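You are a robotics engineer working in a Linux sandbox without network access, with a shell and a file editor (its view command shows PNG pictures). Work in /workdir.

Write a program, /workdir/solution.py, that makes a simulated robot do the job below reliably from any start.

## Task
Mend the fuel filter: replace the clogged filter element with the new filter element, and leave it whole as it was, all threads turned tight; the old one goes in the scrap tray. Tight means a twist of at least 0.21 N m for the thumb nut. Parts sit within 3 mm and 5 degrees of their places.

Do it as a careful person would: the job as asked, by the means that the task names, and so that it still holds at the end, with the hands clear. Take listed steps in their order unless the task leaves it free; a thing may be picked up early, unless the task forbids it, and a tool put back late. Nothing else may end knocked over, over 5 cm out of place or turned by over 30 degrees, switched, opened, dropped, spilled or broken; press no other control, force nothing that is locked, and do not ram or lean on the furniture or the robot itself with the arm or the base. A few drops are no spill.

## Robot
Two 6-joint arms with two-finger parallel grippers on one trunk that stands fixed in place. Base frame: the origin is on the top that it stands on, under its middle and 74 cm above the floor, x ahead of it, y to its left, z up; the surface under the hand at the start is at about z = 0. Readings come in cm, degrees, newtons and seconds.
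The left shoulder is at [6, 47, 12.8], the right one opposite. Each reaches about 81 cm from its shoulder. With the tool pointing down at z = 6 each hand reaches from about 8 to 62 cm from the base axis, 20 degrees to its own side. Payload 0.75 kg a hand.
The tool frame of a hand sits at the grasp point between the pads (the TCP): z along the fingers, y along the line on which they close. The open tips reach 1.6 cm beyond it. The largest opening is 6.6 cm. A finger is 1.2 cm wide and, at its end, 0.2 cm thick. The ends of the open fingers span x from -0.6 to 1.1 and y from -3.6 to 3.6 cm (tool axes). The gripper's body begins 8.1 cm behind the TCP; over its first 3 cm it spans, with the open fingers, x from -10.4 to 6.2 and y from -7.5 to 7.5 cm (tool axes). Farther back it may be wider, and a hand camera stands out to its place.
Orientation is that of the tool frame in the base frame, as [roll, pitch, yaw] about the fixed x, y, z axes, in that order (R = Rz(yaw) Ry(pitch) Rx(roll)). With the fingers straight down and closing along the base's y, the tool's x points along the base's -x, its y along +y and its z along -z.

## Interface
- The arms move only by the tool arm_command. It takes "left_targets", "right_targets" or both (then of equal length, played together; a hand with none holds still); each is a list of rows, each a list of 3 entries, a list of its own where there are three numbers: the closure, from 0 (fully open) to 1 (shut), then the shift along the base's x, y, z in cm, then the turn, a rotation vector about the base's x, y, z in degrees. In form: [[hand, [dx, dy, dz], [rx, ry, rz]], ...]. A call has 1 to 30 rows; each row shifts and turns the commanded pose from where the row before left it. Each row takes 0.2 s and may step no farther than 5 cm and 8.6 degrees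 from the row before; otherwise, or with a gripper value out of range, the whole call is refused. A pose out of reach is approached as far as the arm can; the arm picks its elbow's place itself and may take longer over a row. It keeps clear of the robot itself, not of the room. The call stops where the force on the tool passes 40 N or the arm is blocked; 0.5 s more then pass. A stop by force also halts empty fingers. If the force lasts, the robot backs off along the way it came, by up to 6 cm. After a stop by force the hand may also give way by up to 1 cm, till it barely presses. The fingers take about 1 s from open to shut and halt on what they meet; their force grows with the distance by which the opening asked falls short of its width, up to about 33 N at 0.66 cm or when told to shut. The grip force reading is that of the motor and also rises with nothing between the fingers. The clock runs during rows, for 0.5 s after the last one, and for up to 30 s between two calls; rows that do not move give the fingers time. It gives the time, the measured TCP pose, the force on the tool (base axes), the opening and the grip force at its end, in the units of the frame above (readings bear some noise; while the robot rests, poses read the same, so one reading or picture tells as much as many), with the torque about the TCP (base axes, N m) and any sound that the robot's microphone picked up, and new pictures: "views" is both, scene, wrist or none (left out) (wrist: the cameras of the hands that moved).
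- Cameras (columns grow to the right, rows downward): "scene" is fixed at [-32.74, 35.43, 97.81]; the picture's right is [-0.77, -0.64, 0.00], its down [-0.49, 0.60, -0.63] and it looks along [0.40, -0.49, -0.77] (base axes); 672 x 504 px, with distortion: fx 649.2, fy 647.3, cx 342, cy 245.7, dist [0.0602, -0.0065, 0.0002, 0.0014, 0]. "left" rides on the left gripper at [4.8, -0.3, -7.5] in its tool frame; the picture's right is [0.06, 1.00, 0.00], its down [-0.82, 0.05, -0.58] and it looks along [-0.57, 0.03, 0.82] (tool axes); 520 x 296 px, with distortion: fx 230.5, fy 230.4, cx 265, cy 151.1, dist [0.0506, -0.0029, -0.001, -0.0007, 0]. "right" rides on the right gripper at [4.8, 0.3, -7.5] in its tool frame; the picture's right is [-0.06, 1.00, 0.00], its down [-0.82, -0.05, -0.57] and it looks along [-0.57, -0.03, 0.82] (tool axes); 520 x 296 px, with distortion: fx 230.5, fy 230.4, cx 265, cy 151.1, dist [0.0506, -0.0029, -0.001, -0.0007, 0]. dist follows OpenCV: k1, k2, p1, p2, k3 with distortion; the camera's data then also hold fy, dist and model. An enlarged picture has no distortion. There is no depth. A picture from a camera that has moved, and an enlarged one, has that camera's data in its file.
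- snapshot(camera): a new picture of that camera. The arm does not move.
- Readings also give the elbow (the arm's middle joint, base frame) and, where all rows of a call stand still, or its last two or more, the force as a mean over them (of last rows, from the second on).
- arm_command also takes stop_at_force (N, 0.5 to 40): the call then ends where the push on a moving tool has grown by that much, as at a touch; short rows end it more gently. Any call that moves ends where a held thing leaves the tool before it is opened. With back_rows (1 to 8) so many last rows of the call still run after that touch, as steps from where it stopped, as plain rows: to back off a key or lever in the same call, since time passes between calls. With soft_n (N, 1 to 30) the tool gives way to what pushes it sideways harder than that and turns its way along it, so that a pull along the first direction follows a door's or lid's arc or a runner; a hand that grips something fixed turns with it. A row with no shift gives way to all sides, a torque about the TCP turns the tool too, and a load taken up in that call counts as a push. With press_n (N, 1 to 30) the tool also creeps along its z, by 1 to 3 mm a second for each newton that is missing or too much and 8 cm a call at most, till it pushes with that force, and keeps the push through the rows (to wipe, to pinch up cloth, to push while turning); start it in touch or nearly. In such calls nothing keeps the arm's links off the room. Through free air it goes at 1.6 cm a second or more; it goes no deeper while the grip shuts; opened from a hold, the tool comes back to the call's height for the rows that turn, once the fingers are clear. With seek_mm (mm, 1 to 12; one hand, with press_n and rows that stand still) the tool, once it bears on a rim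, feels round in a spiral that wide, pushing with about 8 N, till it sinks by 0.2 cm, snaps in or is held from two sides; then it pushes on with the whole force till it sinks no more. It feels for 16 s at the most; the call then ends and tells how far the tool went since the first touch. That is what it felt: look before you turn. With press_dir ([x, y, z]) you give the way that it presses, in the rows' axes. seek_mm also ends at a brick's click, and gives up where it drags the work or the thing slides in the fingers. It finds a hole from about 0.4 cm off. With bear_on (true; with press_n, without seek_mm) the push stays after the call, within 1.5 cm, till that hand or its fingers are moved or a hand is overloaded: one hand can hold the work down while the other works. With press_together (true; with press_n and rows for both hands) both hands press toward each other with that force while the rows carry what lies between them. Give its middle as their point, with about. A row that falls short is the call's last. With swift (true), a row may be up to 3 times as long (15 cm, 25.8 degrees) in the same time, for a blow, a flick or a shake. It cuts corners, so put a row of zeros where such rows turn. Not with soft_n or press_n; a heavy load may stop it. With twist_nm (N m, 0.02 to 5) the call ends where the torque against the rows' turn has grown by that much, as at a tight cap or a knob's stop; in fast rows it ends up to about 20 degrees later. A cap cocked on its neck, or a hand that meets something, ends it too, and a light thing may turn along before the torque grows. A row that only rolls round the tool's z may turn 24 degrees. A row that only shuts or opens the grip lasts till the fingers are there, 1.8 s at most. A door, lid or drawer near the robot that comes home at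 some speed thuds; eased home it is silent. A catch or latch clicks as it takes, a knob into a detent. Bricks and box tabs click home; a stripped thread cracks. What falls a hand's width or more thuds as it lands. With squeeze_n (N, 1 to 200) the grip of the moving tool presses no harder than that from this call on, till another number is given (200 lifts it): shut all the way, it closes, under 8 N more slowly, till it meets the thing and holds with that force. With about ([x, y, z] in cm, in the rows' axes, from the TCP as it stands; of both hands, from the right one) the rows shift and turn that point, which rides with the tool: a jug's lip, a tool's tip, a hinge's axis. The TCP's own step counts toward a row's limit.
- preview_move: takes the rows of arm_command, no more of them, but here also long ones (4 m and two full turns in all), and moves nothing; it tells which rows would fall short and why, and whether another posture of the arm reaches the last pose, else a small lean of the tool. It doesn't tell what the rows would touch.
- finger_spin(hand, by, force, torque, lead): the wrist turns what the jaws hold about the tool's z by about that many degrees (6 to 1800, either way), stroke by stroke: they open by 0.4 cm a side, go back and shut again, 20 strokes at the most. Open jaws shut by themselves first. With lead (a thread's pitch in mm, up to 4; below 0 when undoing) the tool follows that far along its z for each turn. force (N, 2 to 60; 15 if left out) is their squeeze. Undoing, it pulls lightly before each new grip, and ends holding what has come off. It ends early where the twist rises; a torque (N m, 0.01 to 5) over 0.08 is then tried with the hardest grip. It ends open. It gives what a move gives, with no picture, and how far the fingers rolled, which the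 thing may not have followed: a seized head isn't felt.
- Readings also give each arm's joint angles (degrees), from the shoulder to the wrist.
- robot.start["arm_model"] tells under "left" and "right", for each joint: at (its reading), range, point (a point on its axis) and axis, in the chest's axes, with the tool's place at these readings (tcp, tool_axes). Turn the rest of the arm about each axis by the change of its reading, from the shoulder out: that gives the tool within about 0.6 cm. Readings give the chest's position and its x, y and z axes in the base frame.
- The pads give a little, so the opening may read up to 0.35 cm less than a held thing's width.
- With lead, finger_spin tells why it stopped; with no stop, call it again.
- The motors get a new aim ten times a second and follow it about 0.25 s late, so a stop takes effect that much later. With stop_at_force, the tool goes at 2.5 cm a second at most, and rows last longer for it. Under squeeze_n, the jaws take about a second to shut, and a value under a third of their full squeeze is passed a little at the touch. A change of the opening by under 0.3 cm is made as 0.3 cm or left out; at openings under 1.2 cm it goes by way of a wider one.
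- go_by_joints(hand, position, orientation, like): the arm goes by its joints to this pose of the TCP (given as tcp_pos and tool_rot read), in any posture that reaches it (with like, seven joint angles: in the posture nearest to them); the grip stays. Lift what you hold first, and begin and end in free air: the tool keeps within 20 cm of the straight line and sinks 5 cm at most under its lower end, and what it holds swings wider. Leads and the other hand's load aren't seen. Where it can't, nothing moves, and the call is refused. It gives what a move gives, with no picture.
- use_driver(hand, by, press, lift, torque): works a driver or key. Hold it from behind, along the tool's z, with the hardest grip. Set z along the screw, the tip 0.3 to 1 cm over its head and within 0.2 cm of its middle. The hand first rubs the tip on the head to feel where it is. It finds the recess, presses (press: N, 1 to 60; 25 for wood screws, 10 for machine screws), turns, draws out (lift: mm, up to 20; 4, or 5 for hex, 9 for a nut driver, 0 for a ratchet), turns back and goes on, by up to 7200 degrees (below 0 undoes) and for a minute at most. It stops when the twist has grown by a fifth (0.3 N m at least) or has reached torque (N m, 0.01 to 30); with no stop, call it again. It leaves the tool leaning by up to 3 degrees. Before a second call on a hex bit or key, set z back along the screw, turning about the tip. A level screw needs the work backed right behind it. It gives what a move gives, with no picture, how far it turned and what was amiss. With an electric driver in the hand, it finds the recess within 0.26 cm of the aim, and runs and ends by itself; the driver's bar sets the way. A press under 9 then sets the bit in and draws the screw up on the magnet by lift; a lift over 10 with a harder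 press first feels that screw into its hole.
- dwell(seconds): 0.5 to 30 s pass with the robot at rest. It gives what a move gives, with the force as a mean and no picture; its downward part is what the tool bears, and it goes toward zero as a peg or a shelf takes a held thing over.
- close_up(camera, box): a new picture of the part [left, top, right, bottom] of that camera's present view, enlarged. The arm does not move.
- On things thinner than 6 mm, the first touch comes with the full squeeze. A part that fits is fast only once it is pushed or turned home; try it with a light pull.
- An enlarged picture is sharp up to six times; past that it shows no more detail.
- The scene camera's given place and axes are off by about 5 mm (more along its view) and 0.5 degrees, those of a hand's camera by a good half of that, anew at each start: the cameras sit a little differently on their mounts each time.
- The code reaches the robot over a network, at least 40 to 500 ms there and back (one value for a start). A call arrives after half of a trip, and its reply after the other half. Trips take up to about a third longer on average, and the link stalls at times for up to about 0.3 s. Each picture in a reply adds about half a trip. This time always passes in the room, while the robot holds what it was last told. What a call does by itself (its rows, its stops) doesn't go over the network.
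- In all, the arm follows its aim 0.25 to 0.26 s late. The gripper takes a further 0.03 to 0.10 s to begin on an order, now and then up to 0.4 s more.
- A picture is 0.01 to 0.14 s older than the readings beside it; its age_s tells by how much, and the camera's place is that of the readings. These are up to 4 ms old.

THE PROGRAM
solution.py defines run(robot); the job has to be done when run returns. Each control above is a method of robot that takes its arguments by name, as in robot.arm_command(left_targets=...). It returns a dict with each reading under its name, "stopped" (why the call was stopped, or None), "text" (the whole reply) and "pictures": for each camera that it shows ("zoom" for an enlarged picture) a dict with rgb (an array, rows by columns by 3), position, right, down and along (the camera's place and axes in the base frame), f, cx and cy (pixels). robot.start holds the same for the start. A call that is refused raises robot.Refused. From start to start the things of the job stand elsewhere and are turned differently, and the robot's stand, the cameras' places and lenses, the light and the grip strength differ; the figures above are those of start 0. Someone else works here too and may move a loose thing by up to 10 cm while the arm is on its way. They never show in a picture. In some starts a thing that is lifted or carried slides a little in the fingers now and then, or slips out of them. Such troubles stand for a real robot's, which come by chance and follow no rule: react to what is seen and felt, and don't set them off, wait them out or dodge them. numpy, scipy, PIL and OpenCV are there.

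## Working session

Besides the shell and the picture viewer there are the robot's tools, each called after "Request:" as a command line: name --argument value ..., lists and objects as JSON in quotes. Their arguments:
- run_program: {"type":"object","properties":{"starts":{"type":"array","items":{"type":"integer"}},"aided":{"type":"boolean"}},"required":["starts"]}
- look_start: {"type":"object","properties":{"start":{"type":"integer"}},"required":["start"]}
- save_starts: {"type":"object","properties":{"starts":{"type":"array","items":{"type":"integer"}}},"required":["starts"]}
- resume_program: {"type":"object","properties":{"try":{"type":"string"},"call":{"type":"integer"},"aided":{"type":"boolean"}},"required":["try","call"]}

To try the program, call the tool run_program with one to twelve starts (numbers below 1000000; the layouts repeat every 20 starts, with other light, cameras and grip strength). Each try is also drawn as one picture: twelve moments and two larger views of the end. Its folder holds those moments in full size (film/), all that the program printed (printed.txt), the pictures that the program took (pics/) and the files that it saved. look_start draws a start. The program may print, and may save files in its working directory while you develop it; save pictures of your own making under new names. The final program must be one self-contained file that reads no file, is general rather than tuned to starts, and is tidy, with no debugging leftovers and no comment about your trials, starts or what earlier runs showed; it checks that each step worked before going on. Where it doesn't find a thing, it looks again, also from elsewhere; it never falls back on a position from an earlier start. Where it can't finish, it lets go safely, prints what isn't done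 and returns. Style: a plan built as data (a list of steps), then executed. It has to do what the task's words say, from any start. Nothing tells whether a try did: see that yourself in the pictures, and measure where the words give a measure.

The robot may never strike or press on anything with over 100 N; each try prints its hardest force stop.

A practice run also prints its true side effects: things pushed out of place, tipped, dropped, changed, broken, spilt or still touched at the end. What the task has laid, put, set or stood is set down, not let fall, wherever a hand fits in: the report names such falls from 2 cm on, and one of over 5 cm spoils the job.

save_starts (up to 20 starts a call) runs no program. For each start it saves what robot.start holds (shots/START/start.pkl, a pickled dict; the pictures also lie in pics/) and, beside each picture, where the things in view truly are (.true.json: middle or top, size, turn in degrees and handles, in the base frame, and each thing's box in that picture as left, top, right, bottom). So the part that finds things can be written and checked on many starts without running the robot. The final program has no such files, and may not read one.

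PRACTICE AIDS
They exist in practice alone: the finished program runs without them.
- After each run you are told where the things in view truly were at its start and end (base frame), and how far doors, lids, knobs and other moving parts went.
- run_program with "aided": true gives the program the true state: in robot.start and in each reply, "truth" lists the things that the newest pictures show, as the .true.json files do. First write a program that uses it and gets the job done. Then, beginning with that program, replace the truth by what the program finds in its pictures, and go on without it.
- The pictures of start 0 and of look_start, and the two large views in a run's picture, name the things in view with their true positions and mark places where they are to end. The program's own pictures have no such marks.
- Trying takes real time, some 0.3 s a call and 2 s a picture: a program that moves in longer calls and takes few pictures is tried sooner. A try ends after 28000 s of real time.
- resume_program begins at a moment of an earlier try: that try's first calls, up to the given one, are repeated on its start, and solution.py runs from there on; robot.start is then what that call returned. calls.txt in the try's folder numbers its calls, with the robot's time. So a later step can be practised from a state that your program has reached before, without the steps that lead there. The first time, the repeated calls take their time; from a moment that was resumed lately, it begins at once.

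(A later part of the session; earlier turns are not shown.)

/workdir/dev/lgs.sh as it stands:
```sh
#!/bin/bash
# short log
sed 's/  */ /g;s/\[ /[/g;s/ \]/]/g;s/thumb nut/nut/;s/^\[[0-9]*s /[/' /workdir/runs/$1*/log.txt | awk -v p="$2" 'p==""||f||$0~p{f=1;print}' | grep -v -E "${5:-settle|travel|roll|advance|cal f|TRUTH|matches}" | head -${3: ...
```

```bash
cd /workdir; cat src/65_nut.py src/70_job.py
```

```text
# ---------------------------------------------------------------- the thread

PITCH = 0.125
STROKE = 145.0  # the wrist rolls this far to either side
TIGHT = 0.33  # N m, with a margin over the 0.21 asked
MOST_STROKES = 16


class Thread:
    """The thumb nut on its stud, and the hand that turns it."""

    def __init__(self, hand, nut):
        self.hand, self.arm, self.nut = hand, hand.arm, nut
        self.turned = 0.0  # how many degrees the nut is off its seat
        self.length = None  # at how many degrees it came off
        self.free = []  # torque readings with the nut running free

    def twist(self):
        """The torque against turning home."""
        return self.arm.value("moment")[2]

    def regrip(self, roll):
        """Open, wind the wrist back to roll, centre the hand and shut."""
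        self.arm.grip(self.nut.upright.width + 1.8)
        self.hand.check(self.arm.roll(roll - self.arm.rolled()))
        place = self.hand.filter[:3, 3] + (0, 0, self.nut.seat + PITCH * np.clip(self.turned, 0, 2400) / 360)
        self.hand.settle(shift(*place) @ turn(z=yaw_of(self.arm.pose())) @ inv(self.nut.upright.hold), 0.1)
        self.hand.shut_on(self.nut, self.nut.upright)

    def comes_off(self):
        """Pull lightly at the nut. If the thread holds it, the hand stops pulling."""
        start = self.arm.pose()
        self.hand.move(shift(z=0.9) @ start, 0.2)
        if self.arm.pose()[2, 3] - start[2, 3] > 0.45 and self.arm.value("width") > self.nut.upright.width - 0.35:
            return True
        self.arm.relax()
        return False

    def undo(self):
        """Unscrew the nut and lift it off."""
        self.hand.approach(self.nut, self.nut.upright, rolls=[0])
        for _ in range(MOST_STROKES):
            self.regrip(STROKE)
            self.hand.check(self.arm.roll(-30, 5) and self.arm.roll(30 - 2 * STROKE))
            self.turned += 2 * STROKE
            if self.turned > 1200 and self.comes_off():
                self.turned = self.length = self.length or self.turned
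                self.hand.lift(self.nut, self.nut.upright)
                return
        raise Trouble("the thumb nut does not come off")

    def start(self):
        """Set the held nut on the stud and turn it until the thread has taken it."""
        hand, entry = self.hand, 1.0
        for _ in range(3):
            target = hand.offer(hand.filter @ shift(z=STUD_TOP - 0.5), entry, rolls=[-STROKE])
            skew = inv(hand.grip.hold) @ hand.hold
            if lean(skew) > 7 or norm(apply(skew, (0, 0, 1))[:2]) > 0.35:
                hand.grip = hand.grip._replace(tilt=None)
                raise Trouble("the thumb nut sits askew in the fingers")
            hand.insert(target, entry, 0.3)
            ran = self.arm.roll(2 * STROKE, 12, twist_nm=0.2)
            hand.check(True)
            self.free = [self.twist()]
            if not ran or not self.comes_off():
                self.length = self.length or self.turned
                self.nut.state, hand.part, self.turned = ON_FILTER, None, self.length - 2 * STROKE
                if not ran:
                    raise Trouble("the thumb nut binds on the thread")
                return
        raise Trouble("the thread does not take the thumb nut")

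    def do_up(self):
        """Run the nut down, at first in whole strokes, then in short steps until it is tight."""
        while self.turned > 2 * STROKE + 450:
            self.regrip(-STROKE)
            ran = self.arm.roll(2 * STROKE, twist_nm=0.15)
            self.turned = self.turned - 2 * STROKE if ran else 0.0
            self.free += [self.twist()] * ran
        for _ in range(MOST_STROKES):
            self.regrip(-STROKE)
            self.turned, twist = self.turned - 2 * STROKE, 0.0
            while self.arm.rolled() < STROKE or (twist > 0.1 and self.arm.rolled() < STROKE + 20):
                self.hand.check(self.arm.roll(2 if twist > 0.1 else 8, 4.1, rest=2))
                twist = self.twist() - np.median(self.free)
                if twist > TIGHT:
                    return
                if twist < 0.1:
                    self.free.append(self.twist())
        raise Trouble("the thumb nut does not get tight")


# ---------------------------------------------------------------- the job

TURNED = [turn(z=yaw) for yaw in range(0, 180, 15)]
MOST_MOVES = 6


class Job:
    """The steps of the job. Each may be run again after a Trouble, and goes on from how things stand."""

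    def __init__(self, robot):
        link = Link(robot)
        self.scene = Camera(link)
        self.bench = Bench(self.scene.lens["along"])
        self.hands = [Hand(link, side, self.bench) for side in ("left", "right")]
        self.main, self.thread = None, None

    def make_way(self, hand=None):
        """Park all hands but this one."""
        for other in self.hands:
            if other is not hand:
                other.park()

    def use(self, hand):
        """Get a hand ready for fine work."""
        self.make_way(hand)
        if hand.filter is None:
            hand.calibrate()
        return hand

    def nearest(self, point):
        """The hand that holds something; else a measured one that is near enough; else the nearer one."""
        def rank(hand):
            distance = norm(point[:2] - hand.arm.shoulder[:2])
            return hand.part is None, hand.filter is None or distance > 63, distance

        return min(self.hands, key=rank)

    # ---- finding

    def round_filter(self):
        """Pictures of the table on all sides of the filter."""
        for back, roll in ((6, 90), (6, -90), (24, 0)):
            self.use(self.main).watch(self.bench.filter[:3, 3], back, 27, roll)
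            yield self.main.look()

    def from_above(self, place):
        """A picture of the table round a place, if a hand can take one."""
        hand = self.use(self.nearest(place[:3, 3]))
        if hand.vantage((*place[:2, 3], 0), 10, 22) is not None:
            hand.watch((*place[:2, 3], 0), 10, 22)
            yield hand.look()

    def outlooks(self, near=None):
        """Pictures of the table from ever more places."""
        if near is not None:
            yield from self.from_above(near)
        self.make_way()
        yield self.scene.look()
        if self.main:
            yield from self.round_filter()
        for (radius, angle), hand in product(((28, 85), (40, 50), (28, 0)), self.hands):
            yaw = -angle * np.sign(hand.arm.shoulder[1])
            for roll in (110, 0, -110):
                self.make_way(hand)
                hand.travel(hand_pose(hand.arm.shoulder * (1, 1, 0) + radius * heading(yaw) + 31 * UP, yaw + roll))
                yield hand.look()
            yield self.scene.look()

    def find_filter(self):
        for view in self.outlooks():
            found = matches(view, FILTER_PIECES, TURNED[::2])
            if found and found[0].score > 0.45:
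                self.bench.filter = found[0].pose
                try:
                    self.main = self.use(self.nearest(self.bench.filter[:3, 3]))
                except Trouble as trouble:
                    print(f"Looking for the filter again: {trouble}")
                    continue
                self.thread = Thread(self.main, self.bench.parts["nut"])
                if view.pose is self.scene.stand:
                    self.scene.correct(*(apply(pose, (0, 0, 7)) for pose in (found[0].pose, self.bench.filter)))
                    view.pose = self.scene.stand
                    self.bench.table.add(view)
                return
        raise Trouble("the filter was not found")

    def map_table(self):
        for view in self.round_filter():
            self.bench.table.add(view)

    def sees_tray(self, view):
        found = [match for match in matches(view, TRAY_PIECES, TURNED) if match.score > 0.38]
        if found:
            self.bench.tray = found[0].pose
        return bool(found)

    def find_tray(self):
        """Find the tray, and measure its pose from above."""
        bench = self.bench
        for view in self.outlooks(bench.tray):
            if self.sees_tray(view) and any(map(self.sees_tray, self.from_above(bench.tray))):
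                if bench.tray_home is None:
                    bench.tray_home = bench.tray
                return
        raise Trouble("the scrap tray was not found")

    def clues(self, part):
        """The points at which a lost part may be. Faint ones, and those that may be on the board, come last."""
        bench, later = self.bench, []
        perch = apply(bench.filter, (0, 0, part.seat + part.shape.height / 2))
        if part.pose is not None and bench.on_filter(part.pose):
            yield perch
        for view in self.outlooks(part.pose):
            found = [Match(match.score - 0.04 * np.clip(-bench.table.room(match.pose[:3, 3]), 0, 5), match.pose)
                     for match in matches(view, part.pieces, part.rests(45), bench.pieces())]
            good = [match for match in distinct(found) if match.score > 0.4 and bench.behind(match.pose[:3, 3]) < BOARD]
            yield from [part.middle(match.pose) for match in good[:2]]
            later += found
        yield perch
        yield from [part.middle(match.pose) for match in distinct(later)[:12]]

    def find(self, key):
        """Look for a part until a hand has seen it from close by."""
        part, tried = self.bench.parts[key], []
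        part.state = LOST
        for near in self.clues(part):
            if all(norm(near - other) > 2.5 for other in tried) and self.nearest(near).vantage(near) is not None:
                tried.append(near)
                if self.use(self.nearest(near)).inspect(part, near):
                    if apart(part.pose, self.bench.tray) < 17:  # it may have fallen against the tray
                        self.find_tray()
                    return
        raise Trouble(f"the {part.name} was not found")

    # ---- moving parts

    def next_move(self, part, goals, suits):
        """The hand, grip and place of the first move on the easiest way that brings a part to one of the goals.

        The last move is made with a hand and a grip that suit. Before that, the part may be set down and taken anew.
        """
        holds = [(hand, grip) for hand in self.hands for grip in part.grips]

        def efforts(place):
            poses = {hand: hand.alike(part, place) for hand in self.hands}
            stances = [hand.stance(part, poses[hand], grip) for hand, grip in holds]
            return [stance.effort + (hand.filter is None) / 2 if stance else np.inf
                    for stance, (hand, _) in zip(stances, holds)]

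        if part.state == IN_HAND:
            holds = [(hand, hand.grip) for hand in self.hands if hand.part is part] + holds
            table = [[0] + [np.inf] * (len(holds) - 1)]
        else:
            table = [efforts(part.pose if part.state == LOOSE else self.bench.filter @ shift(z=part.seat))]
        table += [np.where([suits(*hold) for hold in holds], efforts(goal), np.inf) for goal in goals]
        places = [None] + goals
        if np.min(np.add(table[0], table[1:])) > 14:
            postures = [pose for lean in (0, 90) for pose in part.postures(lean, 45)]
            stops = [spot @ posture for spot in self.bench.free_spots(5, 9) for posture in postures]
            table, places = table + [efforts(stop) for stop in stops], places + stops
        pairs = np.array(table)[:, None] + np.array(table)
        totals, nexts, _ = dijkstra(pairs.min(2) + 8, indices=range(1, len(goals) + 1), min_only=True,
                                    return_predecessors=True)
        if np.isinf(totals[0]):
            return self.makeshift_move(part)
        return *holds[pairs[0, nexts[0]].argmin()], places[nexts[0]]

    def makeshift_move(self, part):
        """A hand, a grip and a free place for a part that lies where no proper grip gets at it."""
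        stops = [spot @ posture for spot in self.bench.free_spots(5, 9) for posture in part.rests(45)]
        ways = [(hand.stance(part, hand.alike(part, part.pose), grip), hand, grip)
                for hand, grip in product(self.hands, part.makeshifts) if part.state == LOOSE]
        for stance, hand, grip in sorted((way for way in ways if way[0]), key=lambda way: way[0].effort):
            for stop in stops:
                there = hand.stance(part, hand.alike(part, stop), grip)
                if there and there.effort < stance.effort + 3:
                    return hand, grip, stop
        raise Trouble(f"no hand can move the {part.name}")

    def fetch(self, key, goals, suits=lambda hand, grip: True):
        """Get a part into a hand so that it can be put at one of the goals(). Returns that hand and that goal."""
        part = self.bench.parts[key]
        for _ in range(MOST_MOVES):
            if part.state == LOST:
                self.find(key)
            if key == "nut":
                self.unscrew()
            places = goals()
            hand, grip, place = self.next_move(part, places, suits)
            measured = hand.filter is not None
            self.use(hand)
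            if not measured:
                continue
            if part.state != IN_HAND:
                hand.take(part, grip)
            if any(place is goal for goal in places):
                return hand, place
            hand.set_down(place)
            hand.inspect(part, part.middle(part.pose))
        raise Trouble(f"the {part.name} could not be brought into the right grip")

    # ---- the steps

    def unscrew(self):
        if self.bench.parts["nut"].state == ON_FILTER:
            self.use(self.main)
            self.thread.undo()

    def set_aside(self, key):
        part, main = self.bench.parts[key], self.main

        def handy_spot():
            for spot in self.bench.free_spots():
                if 20 < norm(spot[:2, 3] - main.arm.shoulder[:2]) < 50:
                    if main.stance(part, main.alike(part, spot, range(-45, 46, 15)), part.upright):
                        return [spot]
            raise Trouble(f"there is no room for the {part.name}")

        if part.state == LOST:
            self.find(key)
        if part.state != LOOSE or self.bench.on_filter(part.pose) or self.bench.in_tray(part.middle(part.pose)):
            hand, spot = self.fetch(key, handy_spot)
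            hand.set_down(spot)
            if part.state == LOST or not hand.measure(part, 1.0):
                part.state = LOST
                raise Trouble(f"the {part.name} is not where it was set down")

    def scrap(self, key):
        part = self.bench.parts[key]

        def tray_spots():
            spots = [self.bench.tray @ shift(x, 0, TRAY_FLOOR) for x in (0, 1.5, -1.5)]
            return spots + [spots[0] @ pose for pose in part.postures(90, 90)]

        def scrapped():
            return part.state == LOOSE and self.bench.in_tray(part.middle(part.pose), 2.0)

        self.find_tray()
        try:
            hand, spot = self.fetch(key, tray_spots)
        except Trouble:
            if scrapped():
                return
            raise
        hand.set_down(spot)
        self.find_tray()
        if not hand.measure(part, 2.0):
            self.find(key)
        if not scrapped():
            raise Trouble(f"the {part.name} is not in the tray")

    def mount(self, key):
        part = self.bench.parts[key]
        hand, _ = self.fetch(key, lambda: [self.bench.filter @ shift(z=part.seat)],
                             lambda hand, grip: 0 <= grip.tilt <= 30)
        entry = STUD_TOP + 0.8 - part.seat
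        hand.insert(hand.offer(hand.filter @ shift(z=part.seat), entry), entry, 0.55)
        hand.let_go(ON_FILTER)
        if not hand.seated(part):
            part.state = LOST
            raise Trouble(f"the {part.name} does not sit as it should")

    def start_nut(self):
        self.fetch("nut", lambda: [self.bench.filter @ shift(z=STUD_TOP)],
                   lambda hand, grip: hand is self.main and grip.tilt == 0)
        self.thread.start()

    def tighten(self):
        nut = self.bench.parts["nut"]
        if nut.state != ON_FILTER:
            self.start_nut()
        if apart(self.main.arm.pose(), self.main.filter) > 1:
            self.main.approach(nut, nut.upright, rolls=[0])
        self.thread.do_up()
        self.main.arm.grip(OPEN_WIDTH)
        if not self.main.seated(nut):
            raise Trouble("the thumb nut is not down on the cover")

    def put_tray_back(self):
        """Draw the tray back to its place if a falling part has pushed it."""
        bench = self.bench
        for _ in range(3):
            self.find_tray()
            swung = wrap(4 * change(bench.tray, bench.tray_home)[5]) / 4
            if apart(bench.tray, bench.tray_home) < 3.2 and abs(swung) < 25:
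                return
            self.find("old")
            goal = frame(bench.tray[:3, :3], bench.tray_home[:3, 3]) @ turn(z=swung)
            ways = [(hand, *way) for hand in self.hands for way in hand.tray_ways(goal)]
            if ways:
                hand, start, end = min(ways, key=lambda way: way[1].effort + way[2].effort)
                self.use(hand).slide(start.pose, end.pose)
        raise Trouble("the scrap tray is out of place")

    def empty_hands(self):
        for key, part in self.bench.parts.items():
            if part.state == IN_HAND:
                self.set_aside(key)

    def withdraw(self):
        for hand in self.hands:
            if not hand.part:
                hand.arm.grip(OPEN_WIDTH)
                hand.park()


Step = namedtuple("Step", "title action parts", defaults=[()])

PLAN = [
    Step("find and measure the filter", Job.find_filter),
    Step("look for free room on the table", Job.map_table),
    Step("find the scrap tray", Job.find_tray),
    Step("find the new element", Job.find, ["new"]),
    Step("unscrew the thumb nut", Job.unscrew),
    Step("set the thumb nut aside", Job.set_aside, ["nut"]),
    Step("set the cover aside", Job.set_aside, ["cover"]),
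    Step("put the clogged element in the scrap tray", Job.scrap, ["old"]),
    Step("put the new element in", Job.mount, ["new"]),
    Step("put the cover on", Job.mount, ["cover"]),
    Step("start the thumb nut on its thread", Job.start_nut),
    Step("turn the thumb nut tight", Job.tighten),
    Step("see that the scrap tray is in its place", Job.put_tray_back),
]
ENDING = [
    Step("set down what the hands hold", Job.empty_hands),
    Step("take the hands away", Job.withdraw),
]
ATTEMPTS = 8


def carry_out(job, step):
    for _ in range(ATTEMPTS):
        try:
            step.action(job, *step.parts)
            return True
        except (Trouble, ValueError) as trouble:
            print(f"{step.title}: {trouble}")
    return False


def run(robot):
    job, left = Job(robot), list(PLAN)
    while left and carry_out(job, left[0]):
        left.pop(0)
    left += [step for step in ENDING if not carry_out(job, step)]
    if left:
        print("Not done:", "; ".join(step.title for step in left))
    else:
        print("Done: the filter is whole and tight with the new element, and the old one is in the scrap tray.")
```

```bash
cd /workdir; cat dev/dbg.py; ls runs | tail -5; cat runs/053_start0/printed.txt | head -40; dev/lgs.sh 053_start0 "skew 30" 70 220
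```

```text
import time as _time, pickle as _pickle, os as _os, io as _io
_LOG=open('log.txt','a'); np.set_printoptions(precision=2,suppress=True,linewidth=220)
_L={}
_print=print
def log(*a): _print(f"[{_L['link'].reply['clock']:.0f}s #{_L.get('n',0)}]" if 'link' in _L else '',*[round(float(x),2) if isinstance(x,(float,np.floating)) else x for x in a],file=_LOG,flush=True)
def print(*a): log('PRINT',*a); _print(*a)
_call=Link.call
def _c(self,name,**k):
    _L['link']=self; _L['n']=_L.get('n',0)+1
    try: r=_call(self,name,**k)
    except Trouble: _L['n']-=1; raise
    if r.get('stopped'): log('STOPPED',name,r['stopped'])
    for key in r:
        if 'sound' in key or 'heard' in key: log('SOUND',key,r[key])
    if 'reach' in r['text'] or 'would meet' in r['text']: log('TEXT',[l for l in r['text'].split('\n') if 'reach' in l or 'would meet' in l])
    if name in('close_up','snapshot'): _L['pic']=_L['n']; _L['npic']=_L.get('npic',0)+1
    return r
Link.call=_c
_View=View.__init__
def _vi(self,*a): _View(self,*a); self.n=_L.get('pic',0); self.truth=_L['link'].reply.get('truth') if 'link' in _L else None
View.__init__=_vi
_fit=fit
def _shapes(): return {id(v):k for k,v in globals().items() if isinstance(v,(Lathe,Flat))}
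def fit(view,model,pose,freedom,pivot,search=0.0,reach=0.4,others=()):
    f=_fit(view,model,pose,freedom,pivot,search,reach,others)
    _L['fit']=f; _L['d']=change(pose@pivot,f.pose@pivot); _L.setdefault('fits',[]).append((round(float(f.support),2),_L['d'].round(2).tolist()))
    if _L.get('nosave'): return f
    _os.makedirs('fits',exist_ok=True); _L['k']=_L.get('k',0)+1; name=f"fits/{view.n:03d}_{_L['k']:03d}"
    im=np.ascontiguousarray(view.rgb[...,::-1]); rows=outline(view,model,f.pose,others)
    if len(rows):
        px,n=in_picture(view,rows,f.pose); off,cl=nearest_edges(view,px,n,rows[:,9],2.0); ok=view.shows(px)
        for p,o,c in zip(px[ok],off[ok],cl[ok]): cv2.circle(im,(int(round(p[0])),int(round(p[1]))),1,(0,255,0) if c>.15 and abs(o)<1.3 else (0,0,255),-1)
    cv2.putText(im,f'{name[5:]} {f.support:.2f} {f.count}',(80,12),0,.4,(255,0,255)); cv2.imwrite(name+'.jpg',im)
    names=_shapes()
    _pickle.dump(dict(pic=view.n,cam=view.pose,K=view.matrix,dist=view.distortion,blind=np.packbits(view.blind>0),model=[(names.get(id(s),'F'),z) for s,z in model],pose=pose,freedom=freedom,pivot=pivot,search=search,reach=reach,
        others=[(names.get(id(s)),p) for s,p in others],out=f.pose,support=f.support,truth=view.truth),open(name+'.pkl','wb'))
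    return f
def truth(name):
    for t in _L['link'].reply.get('truth',[]):
        if t['name']==name: return t
_NAMES={'thumb nut':'thumb nut','cover':'filter cover','clogged element':'clogged filter element','new element':'new filter element'}
def _tr(part):
    t=truth(_NAMES[part.name])
    return 'true -' if not t else f"true {t['centre']} tilt {t.get('tilt')} yaw {t.get('yaw')}"
def _ps(part,pose): return f"{part.middle(pose)} lean {lean(pose):.0f} to {bearing(pose[:3,2]):.0f}"
def _wrap(cls,name,after=None,before=None):
    f=getattr(cls,name)
    def g(self,*a,**k):
        if before: before(self,*a,**k)
        r=f(self,*a,**k)
        if after: after(self,r,*a,**k)
        return r
    setattr(cls,name,g)
_seen={}
def _watch(self,r,name,**k):
    if 'truth' in r and name in('snapshot','close_up'):
        for t in r['truth']:
            c=np.array(t.get('centre',t.get('top'))); o=_seen.get(t['name']); _seen[t['name']]=c
            if o is not None and norm(c-o)>.25 and t['name'] not in [_NAMES[h.part.name] for h in _L['job'].hands if h.part]: log('   TRUTH moved',t['name'],o,'->',c,'tilt',t.get('tilt'))
_wrap(Link,'call',_watch)
def _job(self,r,robot):
    _L['job']=self; _L['link']=self.scene.link
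    for t in robot.start.get('truth',[]): _seen[t['name']]=np.array(t.get('centre',t.get('top')))
_wrap(Job,'__init__',_job)
def _globals(): return {k:v for k,v in globals().items() if isinstance(v,(Lathe,Flat)) or (isinstance(v,type) and k in('Job','Bench','Table','Part','Hand','Arm','Camera','Link','Thread','Grip')) or k.endswith('_PIECES')}
def save_state(job):
    ids={id(v):k for k,v in _globals().items()}; ids[id(job.scene.link.robot)]='robot'
    class P(_pickle.Pickler):
        def persistent_id(s,o): return ids.get(id(o))
    P(open(f"state_{_L.get('n',0)}.pkl",'wb')).dump(job)
def restore(robot,path):
    Bench.rear=1
    G=dict(_globals(),robot=robot)
    class U(_pickle.Unpickler):
        def persistent_load(s,k): return G[k]
    job=U(open(path,'rb')).load(); job.scene.link.reply.update(robot.start); _L['job']=job; _L['link']=job.scene.link; _L['n']=int(path.split('_')[-1][:-4])
    for k,p in make_parts().items():
        q=job.bench.parts[k]; q.leans,q.perches,q.grips,q.upright,q.makeshifts=p.leans,p.perches,p.grips,p.upright,p.makeshifts
    return job
_co=carry_out
def carry_out(job,step):
    log('=====',step.title)
    try: save_state(job)
    except Exception as e: log('no state',e)
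    return _co(job,step)
def _fs(): return f"sup {_L['fit'].support:.2f} d {_L['d']}"
_wrap(Calibration,'add_filter',lambda s,r,v,f: log('  cal filter',round(f.support,2),f.count,'state',s.state,'misfit',abs(s.misfit(s.state)[21:]).max()))
_wrap(Calibration,'add_fingers',lambda s,r,v,f: log('  cal fingers',_fs()))
_wrap(Hand,'calibrate',lambda s,r: log(' calibrated',s.arm.side,s.filter[:3,3],yaw_of(s.filter),'true',(truth('filter cover') or {}).get('centre')))
_wrap(Hand,'measure',lambda s,r,p,d: log('  measure',p.name,d,r,max(_L['fits'][-2:]),_ps(p,p.pose),_tr(p)))
_wrap(Hand,'measure_hold',lambda s,r: log('  hold',s.part.name,[f[0] for f in _L['fits'][-3:]],'d',change(s.grip.hold@inv(s.grip.hold)@shift(z=PINCH),s.hold@inv(s.grip.hold)@shift(z=PINCH)),_ps(s.part,s.arm.pose()@s.hold),_tr(s.part)))
_wrap(Hand,'seated',lambda s,r,p: log('  seated',p.name,r,_L['fits'][-2:],_tr(p)))
_wrap(Hand,'travel',lambda s,r,g: log('  travel',s.arm.side,g[:3,3],'tilt',round(180-lean(g)),'j6',round(s.arm.joints()[5]),'err',change(g,s.arm.pose())))
_wrap(Hand,'settle',lambda s,r,g,w=0: log('  settle',change(g,s.arm.pose()),'F',s.arm.value('contact_force')))
_wrap(Hand,'shut_on',lambda s,r,p,h: log(' closed',p.name,s.arm.value('width'),s.arm.value('grip_force')))
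_wrap(Hand,'release',lambda s,r,st: log(' released',r.name,st,_ps(r,r.pose)))
def _nm(s,r,part,goals,suits): log(' next move',part.name,r[0].arm.side,'grip tilt',r[1].tilt,'w',r[1].width,'to',_ps(part,r[2]),'goal' if any(r[2] is g for g in goals) else 'STOP',f"cpu {_time.process_time()-_L['t0']:.1f}")
_wrap(Job,'next_move',_nm,lambda *a:_L.update(t0=_time.process_time()))
def _lo(s,g,*a,**k): _L['lo']=(g,[])
def _lo2(s,r,g,*a,**k):
    R=np.array(_L.pop('lo')[1]); log('  advance ->',r,'n',len(R),'end',R[-1,:3],'Fz',R[:,5].round().astype(int).tolist(),'Fxy',R[-1,3:5])
_wrap(Hand,'advance',_lo2,_lo)
def _fo(s,r,*a,**k):
    if 'lo' in _L: _L['lo'][1].append(np.r_[change(_L['lo'][0],s.pose())[:3],s.value('contact_force')])
_wrap(Arm,'follow',_fo)
def _ro(s,r,angle,*a,**k):
    if s.closure==1: log('  roll',round(angle),'j6',round(s.joints()[5]),s.pose()[:3,3],'lean',np.degrees(s.pose()[:2,2]),'F',s.value('contact_force'),'Mz',float(s.value('moment')[2]),'w',s.value('width'))
_wrap(Arm,'roll',_ro)
_wrap(Thread,'comes_off',lambda s,r: log('  comes off',r,s.arm.pose()[2,3]))
_wrap(Job,'find_tray',lambda s,r,*a: log(' tray',s.bench.tray[:3,3],yaw_of(s.bench.tray),[(truth('scrap') or {}).get(k) for k in('top','yaw')]))
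def _map(s,r):
    cv2.imwrite('table.png',cv2.resize(s.bench.table.bare[::-1,::-1]*255,None,fx=2,fy=2,interpolation=0))
_wrap(Job,'map_table',_map)
_ma=matches
def matches(view,pieces,postures,*a,**k):
    r=_ma(view,pieces,postures,*a,**k)
    if len(a)<2: log('  matches',[(round(float(m.score),2),m.pose[:2,3].round(1).tolist()) for m in r[:3]])
    return r
_ju=judge
def judge(views,part,guess,*a):
    _L['nosave']=True; r=_ju(views,part,guess,*a); _L['nosave']=False; _L.setdefault('ju',[]).append((r.score,guess,r.pose,[f[0] for f in _L['fits'][-3:]],(views,part,guess,*a))); return r
def _ins(s,r,p,n):
    J=sorted(_L.pop('ju',[]),key=lambda j:-j[0]); shown=[]
    for j in J:
        if len(shown)<3 and all(lean(inv(j[2])@o)>30 for o in shown):
            shown.append(j[2]); log('   judge',_ps(p,j[2]),'score',j[0],j[3])
    if J: _ju(*J[0][4])
    if J: _pickle.dump(dict(views=[(v.n,v.pose,np.packbits(v.blind>0)) for v in J[0][4][0]],part=p.name,near=n,perched=J[0][4][3],filter=s.filter,truth=truth(_NAMES[p.name]),known=s.bench.pieces(),best=J[0][2]),open(f"inspect_{_L['n']}.pkl",'wb'))
    log(' inspected',p.name,n,r,_ps(p,p.pose) if r else '',_tr(p))
_wrap(Hand,'inspect',_ins)

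PLAN[:]=[st._replace(action=getattr(Job,st.action.__name__)) for st in PLAN]
050_start3039
051_start241
052_start241
053_start0
053_start1
skew 30: the thumb nut slipped out of the fingers
skew 30: the right arm was stopped
skew 30: the right arm was stopped
skew 45: the right arm was stopped
skew 45: the right arm was stopped
skew 45: the right arm was stopped
skew 60: the right arm was stopped
skew 60: the right arm was stopped
skew 60: the right arm was stopped
skew 120: the right arm was stopped
skew 120: the right arm was stopped
skew 120: the right arm was stopped
skew 165: the right arm was stopped
skew 165: the right arm was stopped
skew 165: the right arm was stopped
put the cover on: the cover is not where it was
start the thumb nut on its thread: the right arm was stopped
start the thumb nut on its thread: the right arm was stopped
start the thumb nut on its thread: the right arm was stopped
turn the thumb nut tight: the right arm was stopped
turn the thumb nut tight: the right arm was stopped
turn the thumb nut tight: the right arm was stopped
[#118] ===== skew 30
[#118] next move nut right grip tilt 50 w 3.1 to [3. -28.5 1.61] lean 90 to 120 goal cpu 9.0
[#122] measure nut 2.5 True (0.92, [0.09, -0.12, -0.01, -0.73, -0.0, -0.0]) [-1.41 -18.22 0.87] lean 0 to -100 true [-1.1, -18.2, 0.9] tilt 0 yaw -55.0
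[#126] measure nut 0.8 True (0.94, [-0.02, 0.06, 0.0, -0.58, 0.05, -0.0]) [-1.43 -18.16 0.88] lean 0 to -100 true [-1.1, -18.2, 0.9] tilt 0 yaw -55.0
[#136] measure nut 0.6 True (0.92, [0.03, 0.05, -0.01, -0.39, -0.03, -0.0]) [-1.4 -18.11 0.86] lean 0 to -100 true [-1.1, -18.2, 0.9] tilt 0 yaw -55.0
[#139] closed nut 3.07 32.8
[#141] STOPPED arm_command stopped in row 6 (right hand): the held thing left the tool; the commanded pose is now the measured one
[#141] SOUND heard thud
[#142] released nut 3 [3.59 -19.2 11.85] lean 21 to 134
[#142] PRINT skew 30: the nut slipped out of the fingers
[#150] judge [13.28 -29.6 0.9] lean 179 to -6 score 0.8 [0.89, 0.85, 0.76]
[#150] judge [13.27 -29.6 0.9] lean 0 to -46 score 0.52 [0.56, 0.56, 0.56]
[#150] judge [13.54 -29.6 1.61] lean 90 to 110 score 0.39 [0.42, 0.42, 0.43]
[#150] inspected nut [12.9 -30. 1.61] True [13.28 -29.6 0.9] lean 179 to -6 true -
[#150] next move nut right grip tilt -130 w 3.1 to [1.5 -27. 1.61] lean 90 to -60 goal cpu 8.7
[#154] measure nut 2.5 True (0.81, [0.59, 0.01, 0.21, 0.08, 0.22, 0.01]) [13.86 -29.59 1.11] lean 179 to -5 true -
[#158] measure nut 0.8 True (0.92, [-0.01, -0.0, -0.01, 0.03, 0.47, -0.0]) [13.85 -29.59 1.1] lean 179 to -6 true -
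[#163] TEXT ["right hand out of reach, approached as far as the arm can: row 1 (row 1: the arm would meet the robot's body; short by 0.5 cm and 0.0 degrees)"]
[#164] PRINT skew 30: the right arm was stopped
[#164] next move nut right grip tilt -130 w 3.1 to [1.5 -27. 1.61] lean 90 to -60 goal cpu 8.8
[#169] measure nut 2.5 True (0.92, [0.03, -0.02, 0.01, 0.27, 0.32, 0.02]) [13.89 -29.61 1.1] lean 179 to -5 true -
[#171] measure nut 0.8 True (0.93, [-0.04, -0.01, 0.01, 0.13, 0.46, 0.01]) [13.85 -29.62 1.12] lean 179 to -5 true -
[#175] TEXT ["right hand out of reach, approached as far as the arm can: row 1 (row 1: the arm would meet the robot's body; short by 0.5 cm and 0.0 degrees)"]
[#176] PRINT skew 30: the right arm was stopped
[#176] ===== set down what the hands hold
[#176] ===== skew 45
[#176] next move nut right grip tilt -130 w 3.1 to [1.5 -27. 1.61] lean 90 to -60 goal cpu 9.4
[#181] measure nut 2.5 True (0.86, [0.04, 0.02, -0.02, 0.11, 0.33, 0.01]) [13.89 -29.59 1.1] lean 179 to -5 true -
[#184] measure nut 0.8 True (0.93, [-0.04, -0.01, 0.01, 0.12, 0.41, 0.01]) [13.86 -29.6 1.11] lean 179 to -5 true -
[#188] TEXT ["right hand out of reach, approached as far as the arm can: row 1 (row 1: the arm would meet the robot's body; short by 0.4 cm and 0.0 degrees)"]
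[#189] PRINT skew 45: the right arm was stopped
[#189] next move nut right grip tilt -130 w 3.1 to [1.5 -27. 1.61] lean 90 to -60 goal cpu 8.8
[#194] measure nut 2.5 True (0.91, [0.03, 0.02, 0.0, 0.2, 0.22, 0.02]) [13.88 -29.58 1.11] lean 179 to -5 true -
[#199] measure nut 0.8 True (0.94, [-0.01, 0.01, -0.0, 0.14, 0.34, 0.01]) [13.87 -29.57 1.11] lean 179 to -5 true -
[#202] TEXT ["right hand out of reach, approached as far as the arm can: row 1 (row 1: the arm would meet the robot's body; short by 0.4 cm and 0.0 degrees)"]
[#203] PRINT skew 45: the right arm was stopped
[#203] next move nut right grip tilt -130 w 3.1 to [1.5 -27. 1.61] lean 90 to -60 goal cpu 7.9
[#208] measure nut 2.5 True (0.88, [0.03, -0.01, -0.0, 0.18, 0.21, 0.02]) [13.9 -29.59 1.11] lean 179 to -5 true -
[#210] measure nut 0.8 True (0.95, [-0.05, -0.0, -0.02, 0.09, 0.37, 0.01]) [13.85 -29.59 1.09] lean 179 to -5 true -
[#214] TEXT ["right hand out of reach, approached as far as the arm can: row 1 (row 1: the arm would meet the robot's body; short by 0.4 cm and 0.0 degrees)"]
[#215] PRINT skew 45: the right arm was stopped
[#215] ===== set down what the hands hold
[#215] ===== skew 60
[#215] next move nut right grip tilt -130 w 3.1 to [1.5 -27. 1.61] lean 90 to -60 goal cpu 8.5
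[#220] measure nut 2.5 True (0.83, [-0.0, -0.01, 0.02, 0.13, 0.28, 0.01]) [13.85 -29.6 1.11] lean 179 to -5 true -
[#227] measure nut 0.8 True (0.92, [0.02, 0.01, 0.01, 0.11, 0.47, 0.01]) [13.87 -29.59 1.12] lean 179 to -5 true -
[#232] TEXT ["right hand out of reach, approached as far as the arm can: row 1 (row 1: the arm would meet the robot's body; short by 0.6 cm and 0.0 degrees)"]
[#233] PRINT skew 60: the right arm was stopped
[#233] next move nut right grip tilt -130 w 3.1 to [1.5 -27. 1.61] lean 90 to -60 goal cpu 7.9
[#238] measure nut 2.5 True (0.93, [0.01, -0.01, -0.02, 0.26, 0.29, 0.02]) [13.88 -29.6 1.1] lean 179 to -5 true -
[#241] measure nut 0.8 True (0.93, [0.0, 0.01, 0.03, 0.17, 0.37, 0.01]) [13.88 -29.59 1.12] lean 179 to -5 true -
[#245] TEXT ["right hand out of reach, approached as far as the arm can: row 1 (row 1: the arm would meet the robot's body; short by 0.4 cm and 0.0 degrees)"]
[#246] PRINT skew 60: the right arm was stopped
[#246] next move nut right grip tilt -130 w 3.1 to [1.5 -27. 1.61] lean 90 to -60 goal cpu 8.2
[#251] measure nut 2.5 True (0.93, [-0.01, 0.03, -0.02, 0.31, 0.21, 0.03]) [13.87 -29.56 1.11] lean 179 to -5 true -
[#253] measure nut 0.8 True (0.92, [0.01, -0.05, 0.01, 0.14, 0.38, 0.01]) [13.87 -29.61 1.12] lean 179 to -5 true -
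[#257] TEXT ["right hand out of reach, approached as far as the arm can: row 1 (row 1: the arm would meet the robot's body; short by 0.5 cm and 0.0 degrees)"]
[#258] PRINT skew 60: the right arm was stopped
[#258] ===== set down what the hands hold
[#258] ===== skew 120
[#258] next move nut right grip tilt -130 w 3.1 to [1.5 -27. 1.61] lean 90 to -60 goal cpu 8.8
[#263] measure nut 2.5 True (0.88, [0.03, 0.02, -0.01, 0.29, 0.23, 0.03]) [13.91 -29.6 1.11] lean 179 to -5 true -
[#265] measure nut 0.8 True (0.93, [-0.05, -0.04, 0.0, 0.05, 0.38, 0.0]) [13.86 -29.63 1.11] lean 179 to -5 true -
[#268] TEXT ["right hand out of reach, approached as far as the arm can: row 1 (row 1: the arm would meet the robot's body; short by 0.4 cm and 0.0 degrees)"]
[#269] PRINT skew 120: the right arm was stopped
[#269] next move nut right grip tilt -130 w 3.1 to [1.5 -27. 1.61] lean 90 to -60 goal cpu 9.0
[#274] measure nut 2.5 True (0.89, [0.02, 0.03, 0.01, 0.24, 0.37, 0.02]) [13.89 -29.6 1.12] lean 179 to -5 true -
[#277] measure nut 0.8 True (0.94, [-0.02, -0.0, -0.01, 0.15, 0.3, 0.01]) [13.87 -29.6 1.11] lean 179 to -5 true -
[#281] TEXT ["right hand out of reach, approached as far as the arm can: row 1 (row 1: the arm would meet the robot's body; short by 0.7 cm and 1.0 degrees)"]
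[#282] PRINT skew 120: the right arm was stopped
```

```bash
cd /workdir; ls runs/053_start0 runs/053_start0/film; grep -n "travel" runs/053_start0/log.txt | sed -n 20,30p | cut -c1-200; grep -h TEXT runs/0[3-5]*/log.txt | sed 's/.*TEXT//' | sed 's/row [0-9]*//g; s/[0-9.]* cm/X cm/g; s/[0-9.]* degrees/Y deg/g' | cut -c1-160 | sort | uniq -c | sort -rn | head; grep -c TEXT runs/0[3-5]*/log.txt | grep -v ":0"
```

```text
runs/053_start0:
calls.txt
film
film.png
fits
inspect_150.pkl
inspect_37.pkl
inspect_495.pkl
log.txt
pics
printed.txt
solution.py
state_0.pkl
state_103.pkl
state_118.pkl
state_14.pkl
state_176.pkl
state_21.pkl
state_215.pkl
state_258.pkl
state_27.pkl
state_297.pkl
state_333.pkl
state_367.pkl
state_37.pkl
state_415.pkl
state_483.pkl
state_551.pkl
state_590.pkl
state_630.pkl
state_635.pkl
table.png

runs/053_start0/film:
00_0s.png
01_39s.png
02_70s.png
03_124s.png
04_178s.png
05_252s.png
06_355s.png
07_518s.png
08_683s.png
09_844s.png
10_991s.png
11_1128s.png
103:[284s #147]   travel right [  9.52 -38.34  19.61] tilt 0 j6 -4 err [-0.05 -0.06  0.03  0.29 -0.26  0.16]
104:[289s #149]   travel right [ 20.53 -34.78  19.61] tilt 0 j6 -112 err [ 0.15  0.04  0.04 -0.04  0.38  0.03]
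110:[307s #152]   travel right [ 17.4  -32.81   5.58] tilt 50 j6 -157 err [ 0.32 -0.16  0.09 -0.01 -0.19 -0.04]
117:[336s #167]   travel right [ 17.88 -32.91   5.78] tilt 50 j6 -157 err [-0.57 -0.12 -0.03  0.43  0.04  0.94]
126:[363s #179]   travel right [ 17.88 -32.94   5.8 ] tilt 50 j6 -156 err [-0.58  0.13 -0.15 -0.32  0.68  1.07]
133:[390s #192]   travel right [ 17.89 -32.92   5.79] tilt 50 j6 -157 err [-0.52  0.   -0.18  0.03  0.62  0.73]
140:[417s #206]   travel right [ 17.9  -32.9    5.79] tilt 50 j6 -157 err [-0.36  0.05 -0.19  0.3   0.45  0.7 ]
149:[443s #218]   travel right [ 17.88 -32.91   5.77] tilt 50 j6 -157 err [-0.48  0.36 -0.14  0.21  0.18  0.31]
156:[473s #236]   travel right [ 17.9  -32.92   5.8 ] tilt 50 j6 -156 err [-0.57 -0.05 -0.23 -0.51  0.32  0.96]
163:[500s #249]   travel right [ 17.91 -32.92   5.8 ] tilt 50 j6 -157 err [-0.53 -0.04 -0.18  0.01  0.64  1.06]
172:[526s #261]   travel right [ 17.9  -32.94   5.79] tilt 50 j6 -157 err [-0.63  0.2  -0.08  0.25  0.29  0.14]
     25  ["right hand out of reach, approached as far as the arm can:  (: the arm would meet the robot's body; short by X cm and Y deg)"]
     10  ["left hand out of reach, approached as far as the arm can:  (: the arm would meet the robot's body; short by X cm and Y deg)"]
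      1  ['left hand out of reach, approached as far as the arm can:  (: joint 6 at its end (1 is at the shoulder); short by X cm and Y deg)']
runs/037_start225/log.txt:5
runs/042_start39/log.txt:7
runs/051_start241/log.txt:4
runs/053_start0/log.txt:20
```

```bash
cd /workdir; cat src/45_eyes.py | head -60; cat dev/mock.py; cat dev/at.sh dev/mk.sh
```

```text
# ---------------------------------------------------------------- cameras

class Link:
    """The robot, with its newest readings."""

    def __init__(self, robot):
        self.robot, self.reply = robot, dict(robot.start)

    def call(self, name, **arguments):
        try:
            reply = getattr(self.robot, name)(**arguments)
        except self.robot.Refused as refusal:
            raise Trouble(f"{name} was refused: {refusal}") from refusal
        self.reply.update(reply)
        return reply


class Camera:
    """The scene camera, or the one on an arm."""

    def __init__(self, link, arm=None):
        self.link, self.arm, self.name = link, arm, arm.side if arm else "scene"
        self.lens = link.robot.start["pictures"][self.name]
        self.stand = given_pose(self.lens)

    def pose(self):
        return self.arm.pose() @ self.arm.mount if self.arm else self.stand

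    def correct(self, seen, true):
        """Swing the fixed camera so that a point that it saw at seen is where it truly is."""
        eye = self.stand[:3, 3]
        self.stand = shift(*eye) @ swing(seen - eye, true - eye) @ shift(*-eye) @ self.stand

    def view(self, picture, fingers=False):
        view = View(picture, self.pose())
        if self.arm and not fingers:
            for side in (1, -1):
                view.blank(apply(self.arm.pose(), (FINGER + (0, self.arm.value("width") / 2, 0)) * (1, side, 1)))
        return view

    def look(self):
        return self.view(self.link.call("snapshot", camera=self.name)["pictures"][self.name])

    def look_at(self, points, fingers=False):
        """An enlarged picture that holds these points."""
        whole = View(self.lens, self.pose())
        pixels = np.clip(whole.pixels(points), 0, whole.size)
        half = whole.size / 2 * np.clip((np.ptp(pixels, axis=0) / whole.size).max(), 1 / 5, 1)
        middle = np.clip((pixels.min(0) + pixels.max(0)) / 2, half, whole.size - half)
        box = np.r_[middle - half, middle + half].round().astype(int).tolist()
        return self.view(self.link.call("close_up", camera=self.name, box=box)["pictures"]["zoom"], fingers)


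def around(pose, radius, low, high):
    """Points that enclose a cylinder about the pose's z."""
    return apply(pose, drum(radius, low, high))


Sighting = namedtuple("Sighting", "joints seen root")
PIVOT = shift(z=10)  # the point of the filter that its fits turn about
# kinematic dry run: perfect sight, simple contacts.  usage: mock.py [drop=key:call:lean] starts...
exec(open('/workdir/dev/tfind.py').read().split("if __name__")[0])
import traceback,os
NAMES={'nut':'thumb nut','cover':'filter cover','old':'clogged filter element','new':'new filter element'}
class Refused(Exception): pass
class Mock:
    Refused=Refused
    def __init__(s,n):
        s.start=pickle.load(open(f'/workdir/shots/{n}/start.pkl','rb')); T=truths(n); T.update({k:v for k,v in truths((n+20)%40).items() if k not in T}); s.T=T
        if os.environ.get('AT'):
            d=np.array(eval(os.environ['AT']),float)-T['thumb nut']['centre'][:2]
            for t in T.values():
                for k in('centre','top'):
                    if k in t: t[k]=[t[k][0]+d[0],t[k][1]+d[1],t[k][2]]
        s.link=Link(s); s.A={k:Arm(s.link,k) for k in('left','right')}; [(setattr(a,'span',a.span+.7),setattr(a,'limits',a.limits+(-3,3))) for a in s.A.values()]; s.cmd={k:a.aim for k,a in s.A.items()}; s.q={k:a.joints() for k,a in s.A.items()}
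        s.F=shift(*T['thumb nut']['centre'][:2])@turn(z=T['thumb nut']['yaw']); s.tray=shift(*T['scrap']['top'][:2])@turn(z=T['scrap']['yaw'])
        s.parts=make_parts()
        for k,p in s.parts.items(): p.pose=s.F@shift(z=p.seat)
        s.parts['new'].pose=shift(*T['new filter element']['centre'][:2]); s.held={'left':None,'right':None}; s.w={'left':6.6,'right':6.6}; s.t=0; s.n=0; s.pics=0; s.turns=0; s.trace=[]; s.low=9; s.drop=None; s.stopped=None; s.pole=0
    def reply(s):
        r=dict(clock=s.t,stopped=s.stopped,text=''); s.stopped=None
        for k,a in s.A.items():
            p=a.chain(s.q[k])[0]; j=np.zeros(7); j[JOINTS]=s.q[k]
            r.update({k+'_tcp_pos':p[:3,3].tolist(),k+'_tool_rot':Rotation.from_matrix(p[:3,:3]).as_euler('xyz',degrees=True).tolist(),k+'_joint angles':j.tolist(),k+'_width':s.w[k],k+'_grip_force':0,k+'_contact_force':[0,0,s.f.get(k,0)],k+'_moment':[0,0,max(0,-s.turns*.02)]})
        return r
    f={}
    def arm_command(s,left_targets=None,right_targets=None,**o):
        k='left' if left_targets else 'right'; rows=left_targets or right_targets; a=s.A[k]; assert len(rows)<=30; s.n+=1; s.t+=.2*len(rows)+.8; s.f={}
        for c,d,r in rows:
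            assert norm(d)<=5 and (norm(r)<=8.6 or (norm(r)<=24 and norm(d)==0 and abs(unit(np.array(r))@s.cmd[k][:3,2])>.999)),(d,r)
            s.cmd[k]=changed(s.cmd[k],np.r_[d,r]); q=a.solve(s.cmd[k],s.q[k]); assert q is not None,('unreach',s.cmd[k][:3,3],s.q[k])
            reach=norm(apply(a.chain(q)[0],a.wrist)[:2]-a.shoulder[:2]); q=q+np.array([0,.034*reach-.55,.7,0,0,0]); sl=np.array([.25,.7,.6,.2,.15,.3])
            q=np.clip(s.q[k],q-sl,q+sl); P=a.chain(q)[0]; h=s.held[k]
            if h:
                p,H=h; foot=(P@H)[:3,3]; on=norm(foot[:2]-s.F[:2,3])<1 and lean(P@H)<10; lo=(p.seat if on else .4 if norm(foot[:2]-s.tray[:2,3])<6 else 0); hi=99
                if not on: foot=np.array([0,0,apply(P@H,np.vstack([Lathe.spun(c_,np.arange(36)*np.pi/18) for c_ in p.shape.corners]))[:,2].min()])
                if p is s.parts['nut'] and on:
                    if s.turns<2250 or (foot[2]<13.45 and (q[5]-s.q[k][5])*a.roll_sign>1): s.turns=min(2260,s.turns-(q[5]-s.q[k][5])*a.roll_sign)
                    lo=12.6+.8*s.turns/2250; hi=lo if s.turns<2250 else 99
                z=np.clip(foot[2],lo,hi)
                if z!=foot[2]: s.f={k:25*(z-foot[2])}; q=a.solve(shift(z=z-foot[2])@P,q); P=a.chain(q)[0]
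                p.pose=P@H
                if s.drop and p is s.parts[s.drop[0]] and norm(foot[:2]-s.F[:2,3])>6 and p.pose[2,3]>9 and norm(p.pose[:2,3]-s.F[:2,3])>6:
                    p.pose=s.landing(p,s.drop[1]); out.append(f'DROP({p.middle(p.pose)[0]:.0f},{p.middle(p.pose)[1]:.0f},{bearing(p.pose[:3,2]):.0f})'); s.drop=None; s.held[k]=None; s.w[k]=0; s.stopped='the held thing left the tool'; s.q[k]=q; s.cmd[k]=a.holding(q); return s.reply()
            s.q[k]=q; s.trace.append((k,P)); s.pole=max(s.pole,past_pole(apply(P,HAND)))
            if os.environ.get("POLE") and past_pole(apply(P,HAND))>2: x=apply(P,HAND); x=x[abs(x[:,1])<4.5]; _print(k,s.n,P[:3,3].round(0),round(180-lean(P)),round(past_pole(x),1),x[np.argmin(x[:,0]+.37*x[:,2])].round(1),[f.name for f in traceback.extract_stack()][-9:-5])
            L=s.T.get('leaflet')
            if L:
                x=apply(inv(shift(*L['centre'][:2])@turn(z=L['yaw']))@P,HAND); ins=(abs(x[:,0])<22)&(abs(x[:,1])<11)
                if ins.any(): s.low=min(s.low,(x[ins,2]-np.clip((x[ins,1]+9.65)*1.6,0,26.5)).min())
            if c==1 and not h:
                s.w[k]=0
                for p in s.parts.values():
                    for g in p.grips:
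                        if norm(p.middle(P@g.hold)-p.middle(p.pose))<.6 and lean(inv(P@g.hold)@p.pose)<6: s.held[k]=(p,inv(P)@p.pose); s.w[k]=g.width
            elif c<1:
                if h and lean(h[0].pose)>5: pass
                s.held[k]=None; s.w[k]=6.6*(1-c)
        return s.reply()
    def landing(s,p,l):
        T=Table(); _add(T,None)
        while True:
            spot=s.F[:3,3]+rng.uniform(-22,22,3)*(1,1,0)
            if T.room(spot)>p.shape.radius+.5 and norm(spot-s.F[:3,3])<22: return shift(*spot)@turn(z=rng.uniform(0,360))@p.postures(l,360)[0]
    def snapshot(s,camera): s.pics+=1; s.n+=1; return dict(s.reply(),pictures={camera:s.start['pictures'][camera]})
    def close_up(s,camera,box): s.pics+=1; s.n+=1; return dict(s.reply(),pictures={'zoom':s.start['pictures'][camera]})
def fit(view,model,pose,freedom,pivot,search=0.0,reach=0.4,others=()):
    if model[0][0] is PLATE: pose=R.F
    for p in R.parts.values():
        if model[0][0] is p.shape:
            if p.reversible and lean(inv(pose)@p.pose)>90: p.pose=p.pose@p.centre@turn(y=180)@inv(p.centre)
            if lean(inv(pose)@p.pose)>20 or norm(p.middle(pose)-p.middle(p.pose))>4: return Fit(pose,np.eye(6)*400,.1,10)
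            pose=swing(pose[:3,2],p.pose[:3,2])@pose; pose[:3,3]=p.pose[:3,3]
    return Fit(pose,np.eye(6)*400,.9,100)
def matches(view,pieces,postures,*a):
    if pieces is FILTER_PIECES: return [Match(.8,R.F)]
    if pieces is TRAY_PIECES: return [Match(.8,R.tray)]
    p=[p for p in R.parts.values() if p.pieces is pieces][0]; best=min(postures,key=lambda q:lean(inv(q)@p.pose))
    return [Match(.8,shift(*p.middle(p.pose)[:2])@best)]
def _add(self,view):
    g=self.grid; ok=(norm(g-R.F[:3,3],axis=2)>8.5)&(norm(g,axis=2)>7)&(g[...,0]>R.F[0,3]-27)
    for k,t in R.T.items():
        x=apply(inv(shift(*t.get('centre',t.get('top'))[:2])@turn(z=t['yaw'])),g); ok&=~((abs(x[...,0])<t['size'][0]/2+1)&(abs(x[...,1])<t['size'][1]/2+1))
    self.note(np.uint8(ok))
Table.add=_add
_take=Hand.take
def take(s,p,g,*a,**k): _take(s,p,g,*a,**k); out.append(f"{s.arm.side[0]}{g.tilt:.0f}")
Hand.take=take
_sd=Hand.set_down
def sd(s,p,*a,**k): _sd(s,p,*a,**k); out.append(f"({p[0,3]:.0f},{p[1,3]:.0f})"+(f'L{lean(p):.0f}' if lean(p)>1 else ''))
Hand.set_down=sd
_cal=Hand.calibrate
def cal(s): _cal(s); out.append('cal'+s.arm.side[0])
Hand.calibrate=cal
_print=print
def print(*a,**k):
    if not str(a[0]).startswith('Done'): out.append('['+' '.join(map(str,a))+']')
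if __name__=='__main__':
  drop=[a for a in sys.argv[1:] if ':' in a]
  for n in [int(a) for a in sys.argv[1:] if ':' not in a]:
    R=Mock(n); out=[]; t0=time.time(); rng=np.random.default_rng(n)
    if drop: R.drop=(drop[0].split(':')[0],float(drop[0].split(':')[1]))
    try: run(R)
    except Exception: traceback.print_exc(limit=-4)
    _print(n,f'{R.t:.0f}s {R.n} calls {R.pics} pics, leaflet {R.low:.1f} pole {R.pole:.1f} cpu {time.time()-t0:.0f}',*out,flush=True)
#!/bin/bash
# at.sh "x,y:start ..."
cd /workdir
printf '%s\n' $1 | xargs -P2 -I{} bash -c 'a={}; echo "${a%:*} $(AT=${a%:*} timeout 200 python3 dev/mock.py ${a#*:} 2>&1 | sed -E "s/ [0-9]+ calls [0-9]+ pics,//" | cut -c1-330)"'
#!/bin/bash
# mk.sh "drops" "startsA" "startsB"
cd /workdir
for d in $1; do [ $d = - ] && d=; echo "== $d"; (timeout 280 python3 dev/mock.py $d $2 > /tmp/a.txt 2>&1 &  timeout 280 python3 dev/mock.py $d $3 > /tmp/b.txt 2>&1; wait); cat /tmp/a.txt /tmp/b.txt | sed -E 's/\[[^]:]*: the [a-z ]* slipped out of the fingers\] //; s/ [0-9]+ calls [0-9]+ pics,//; s/\[(set|put) the [^:]*: /[/g' | cut -c1-${4:-250}; done
```

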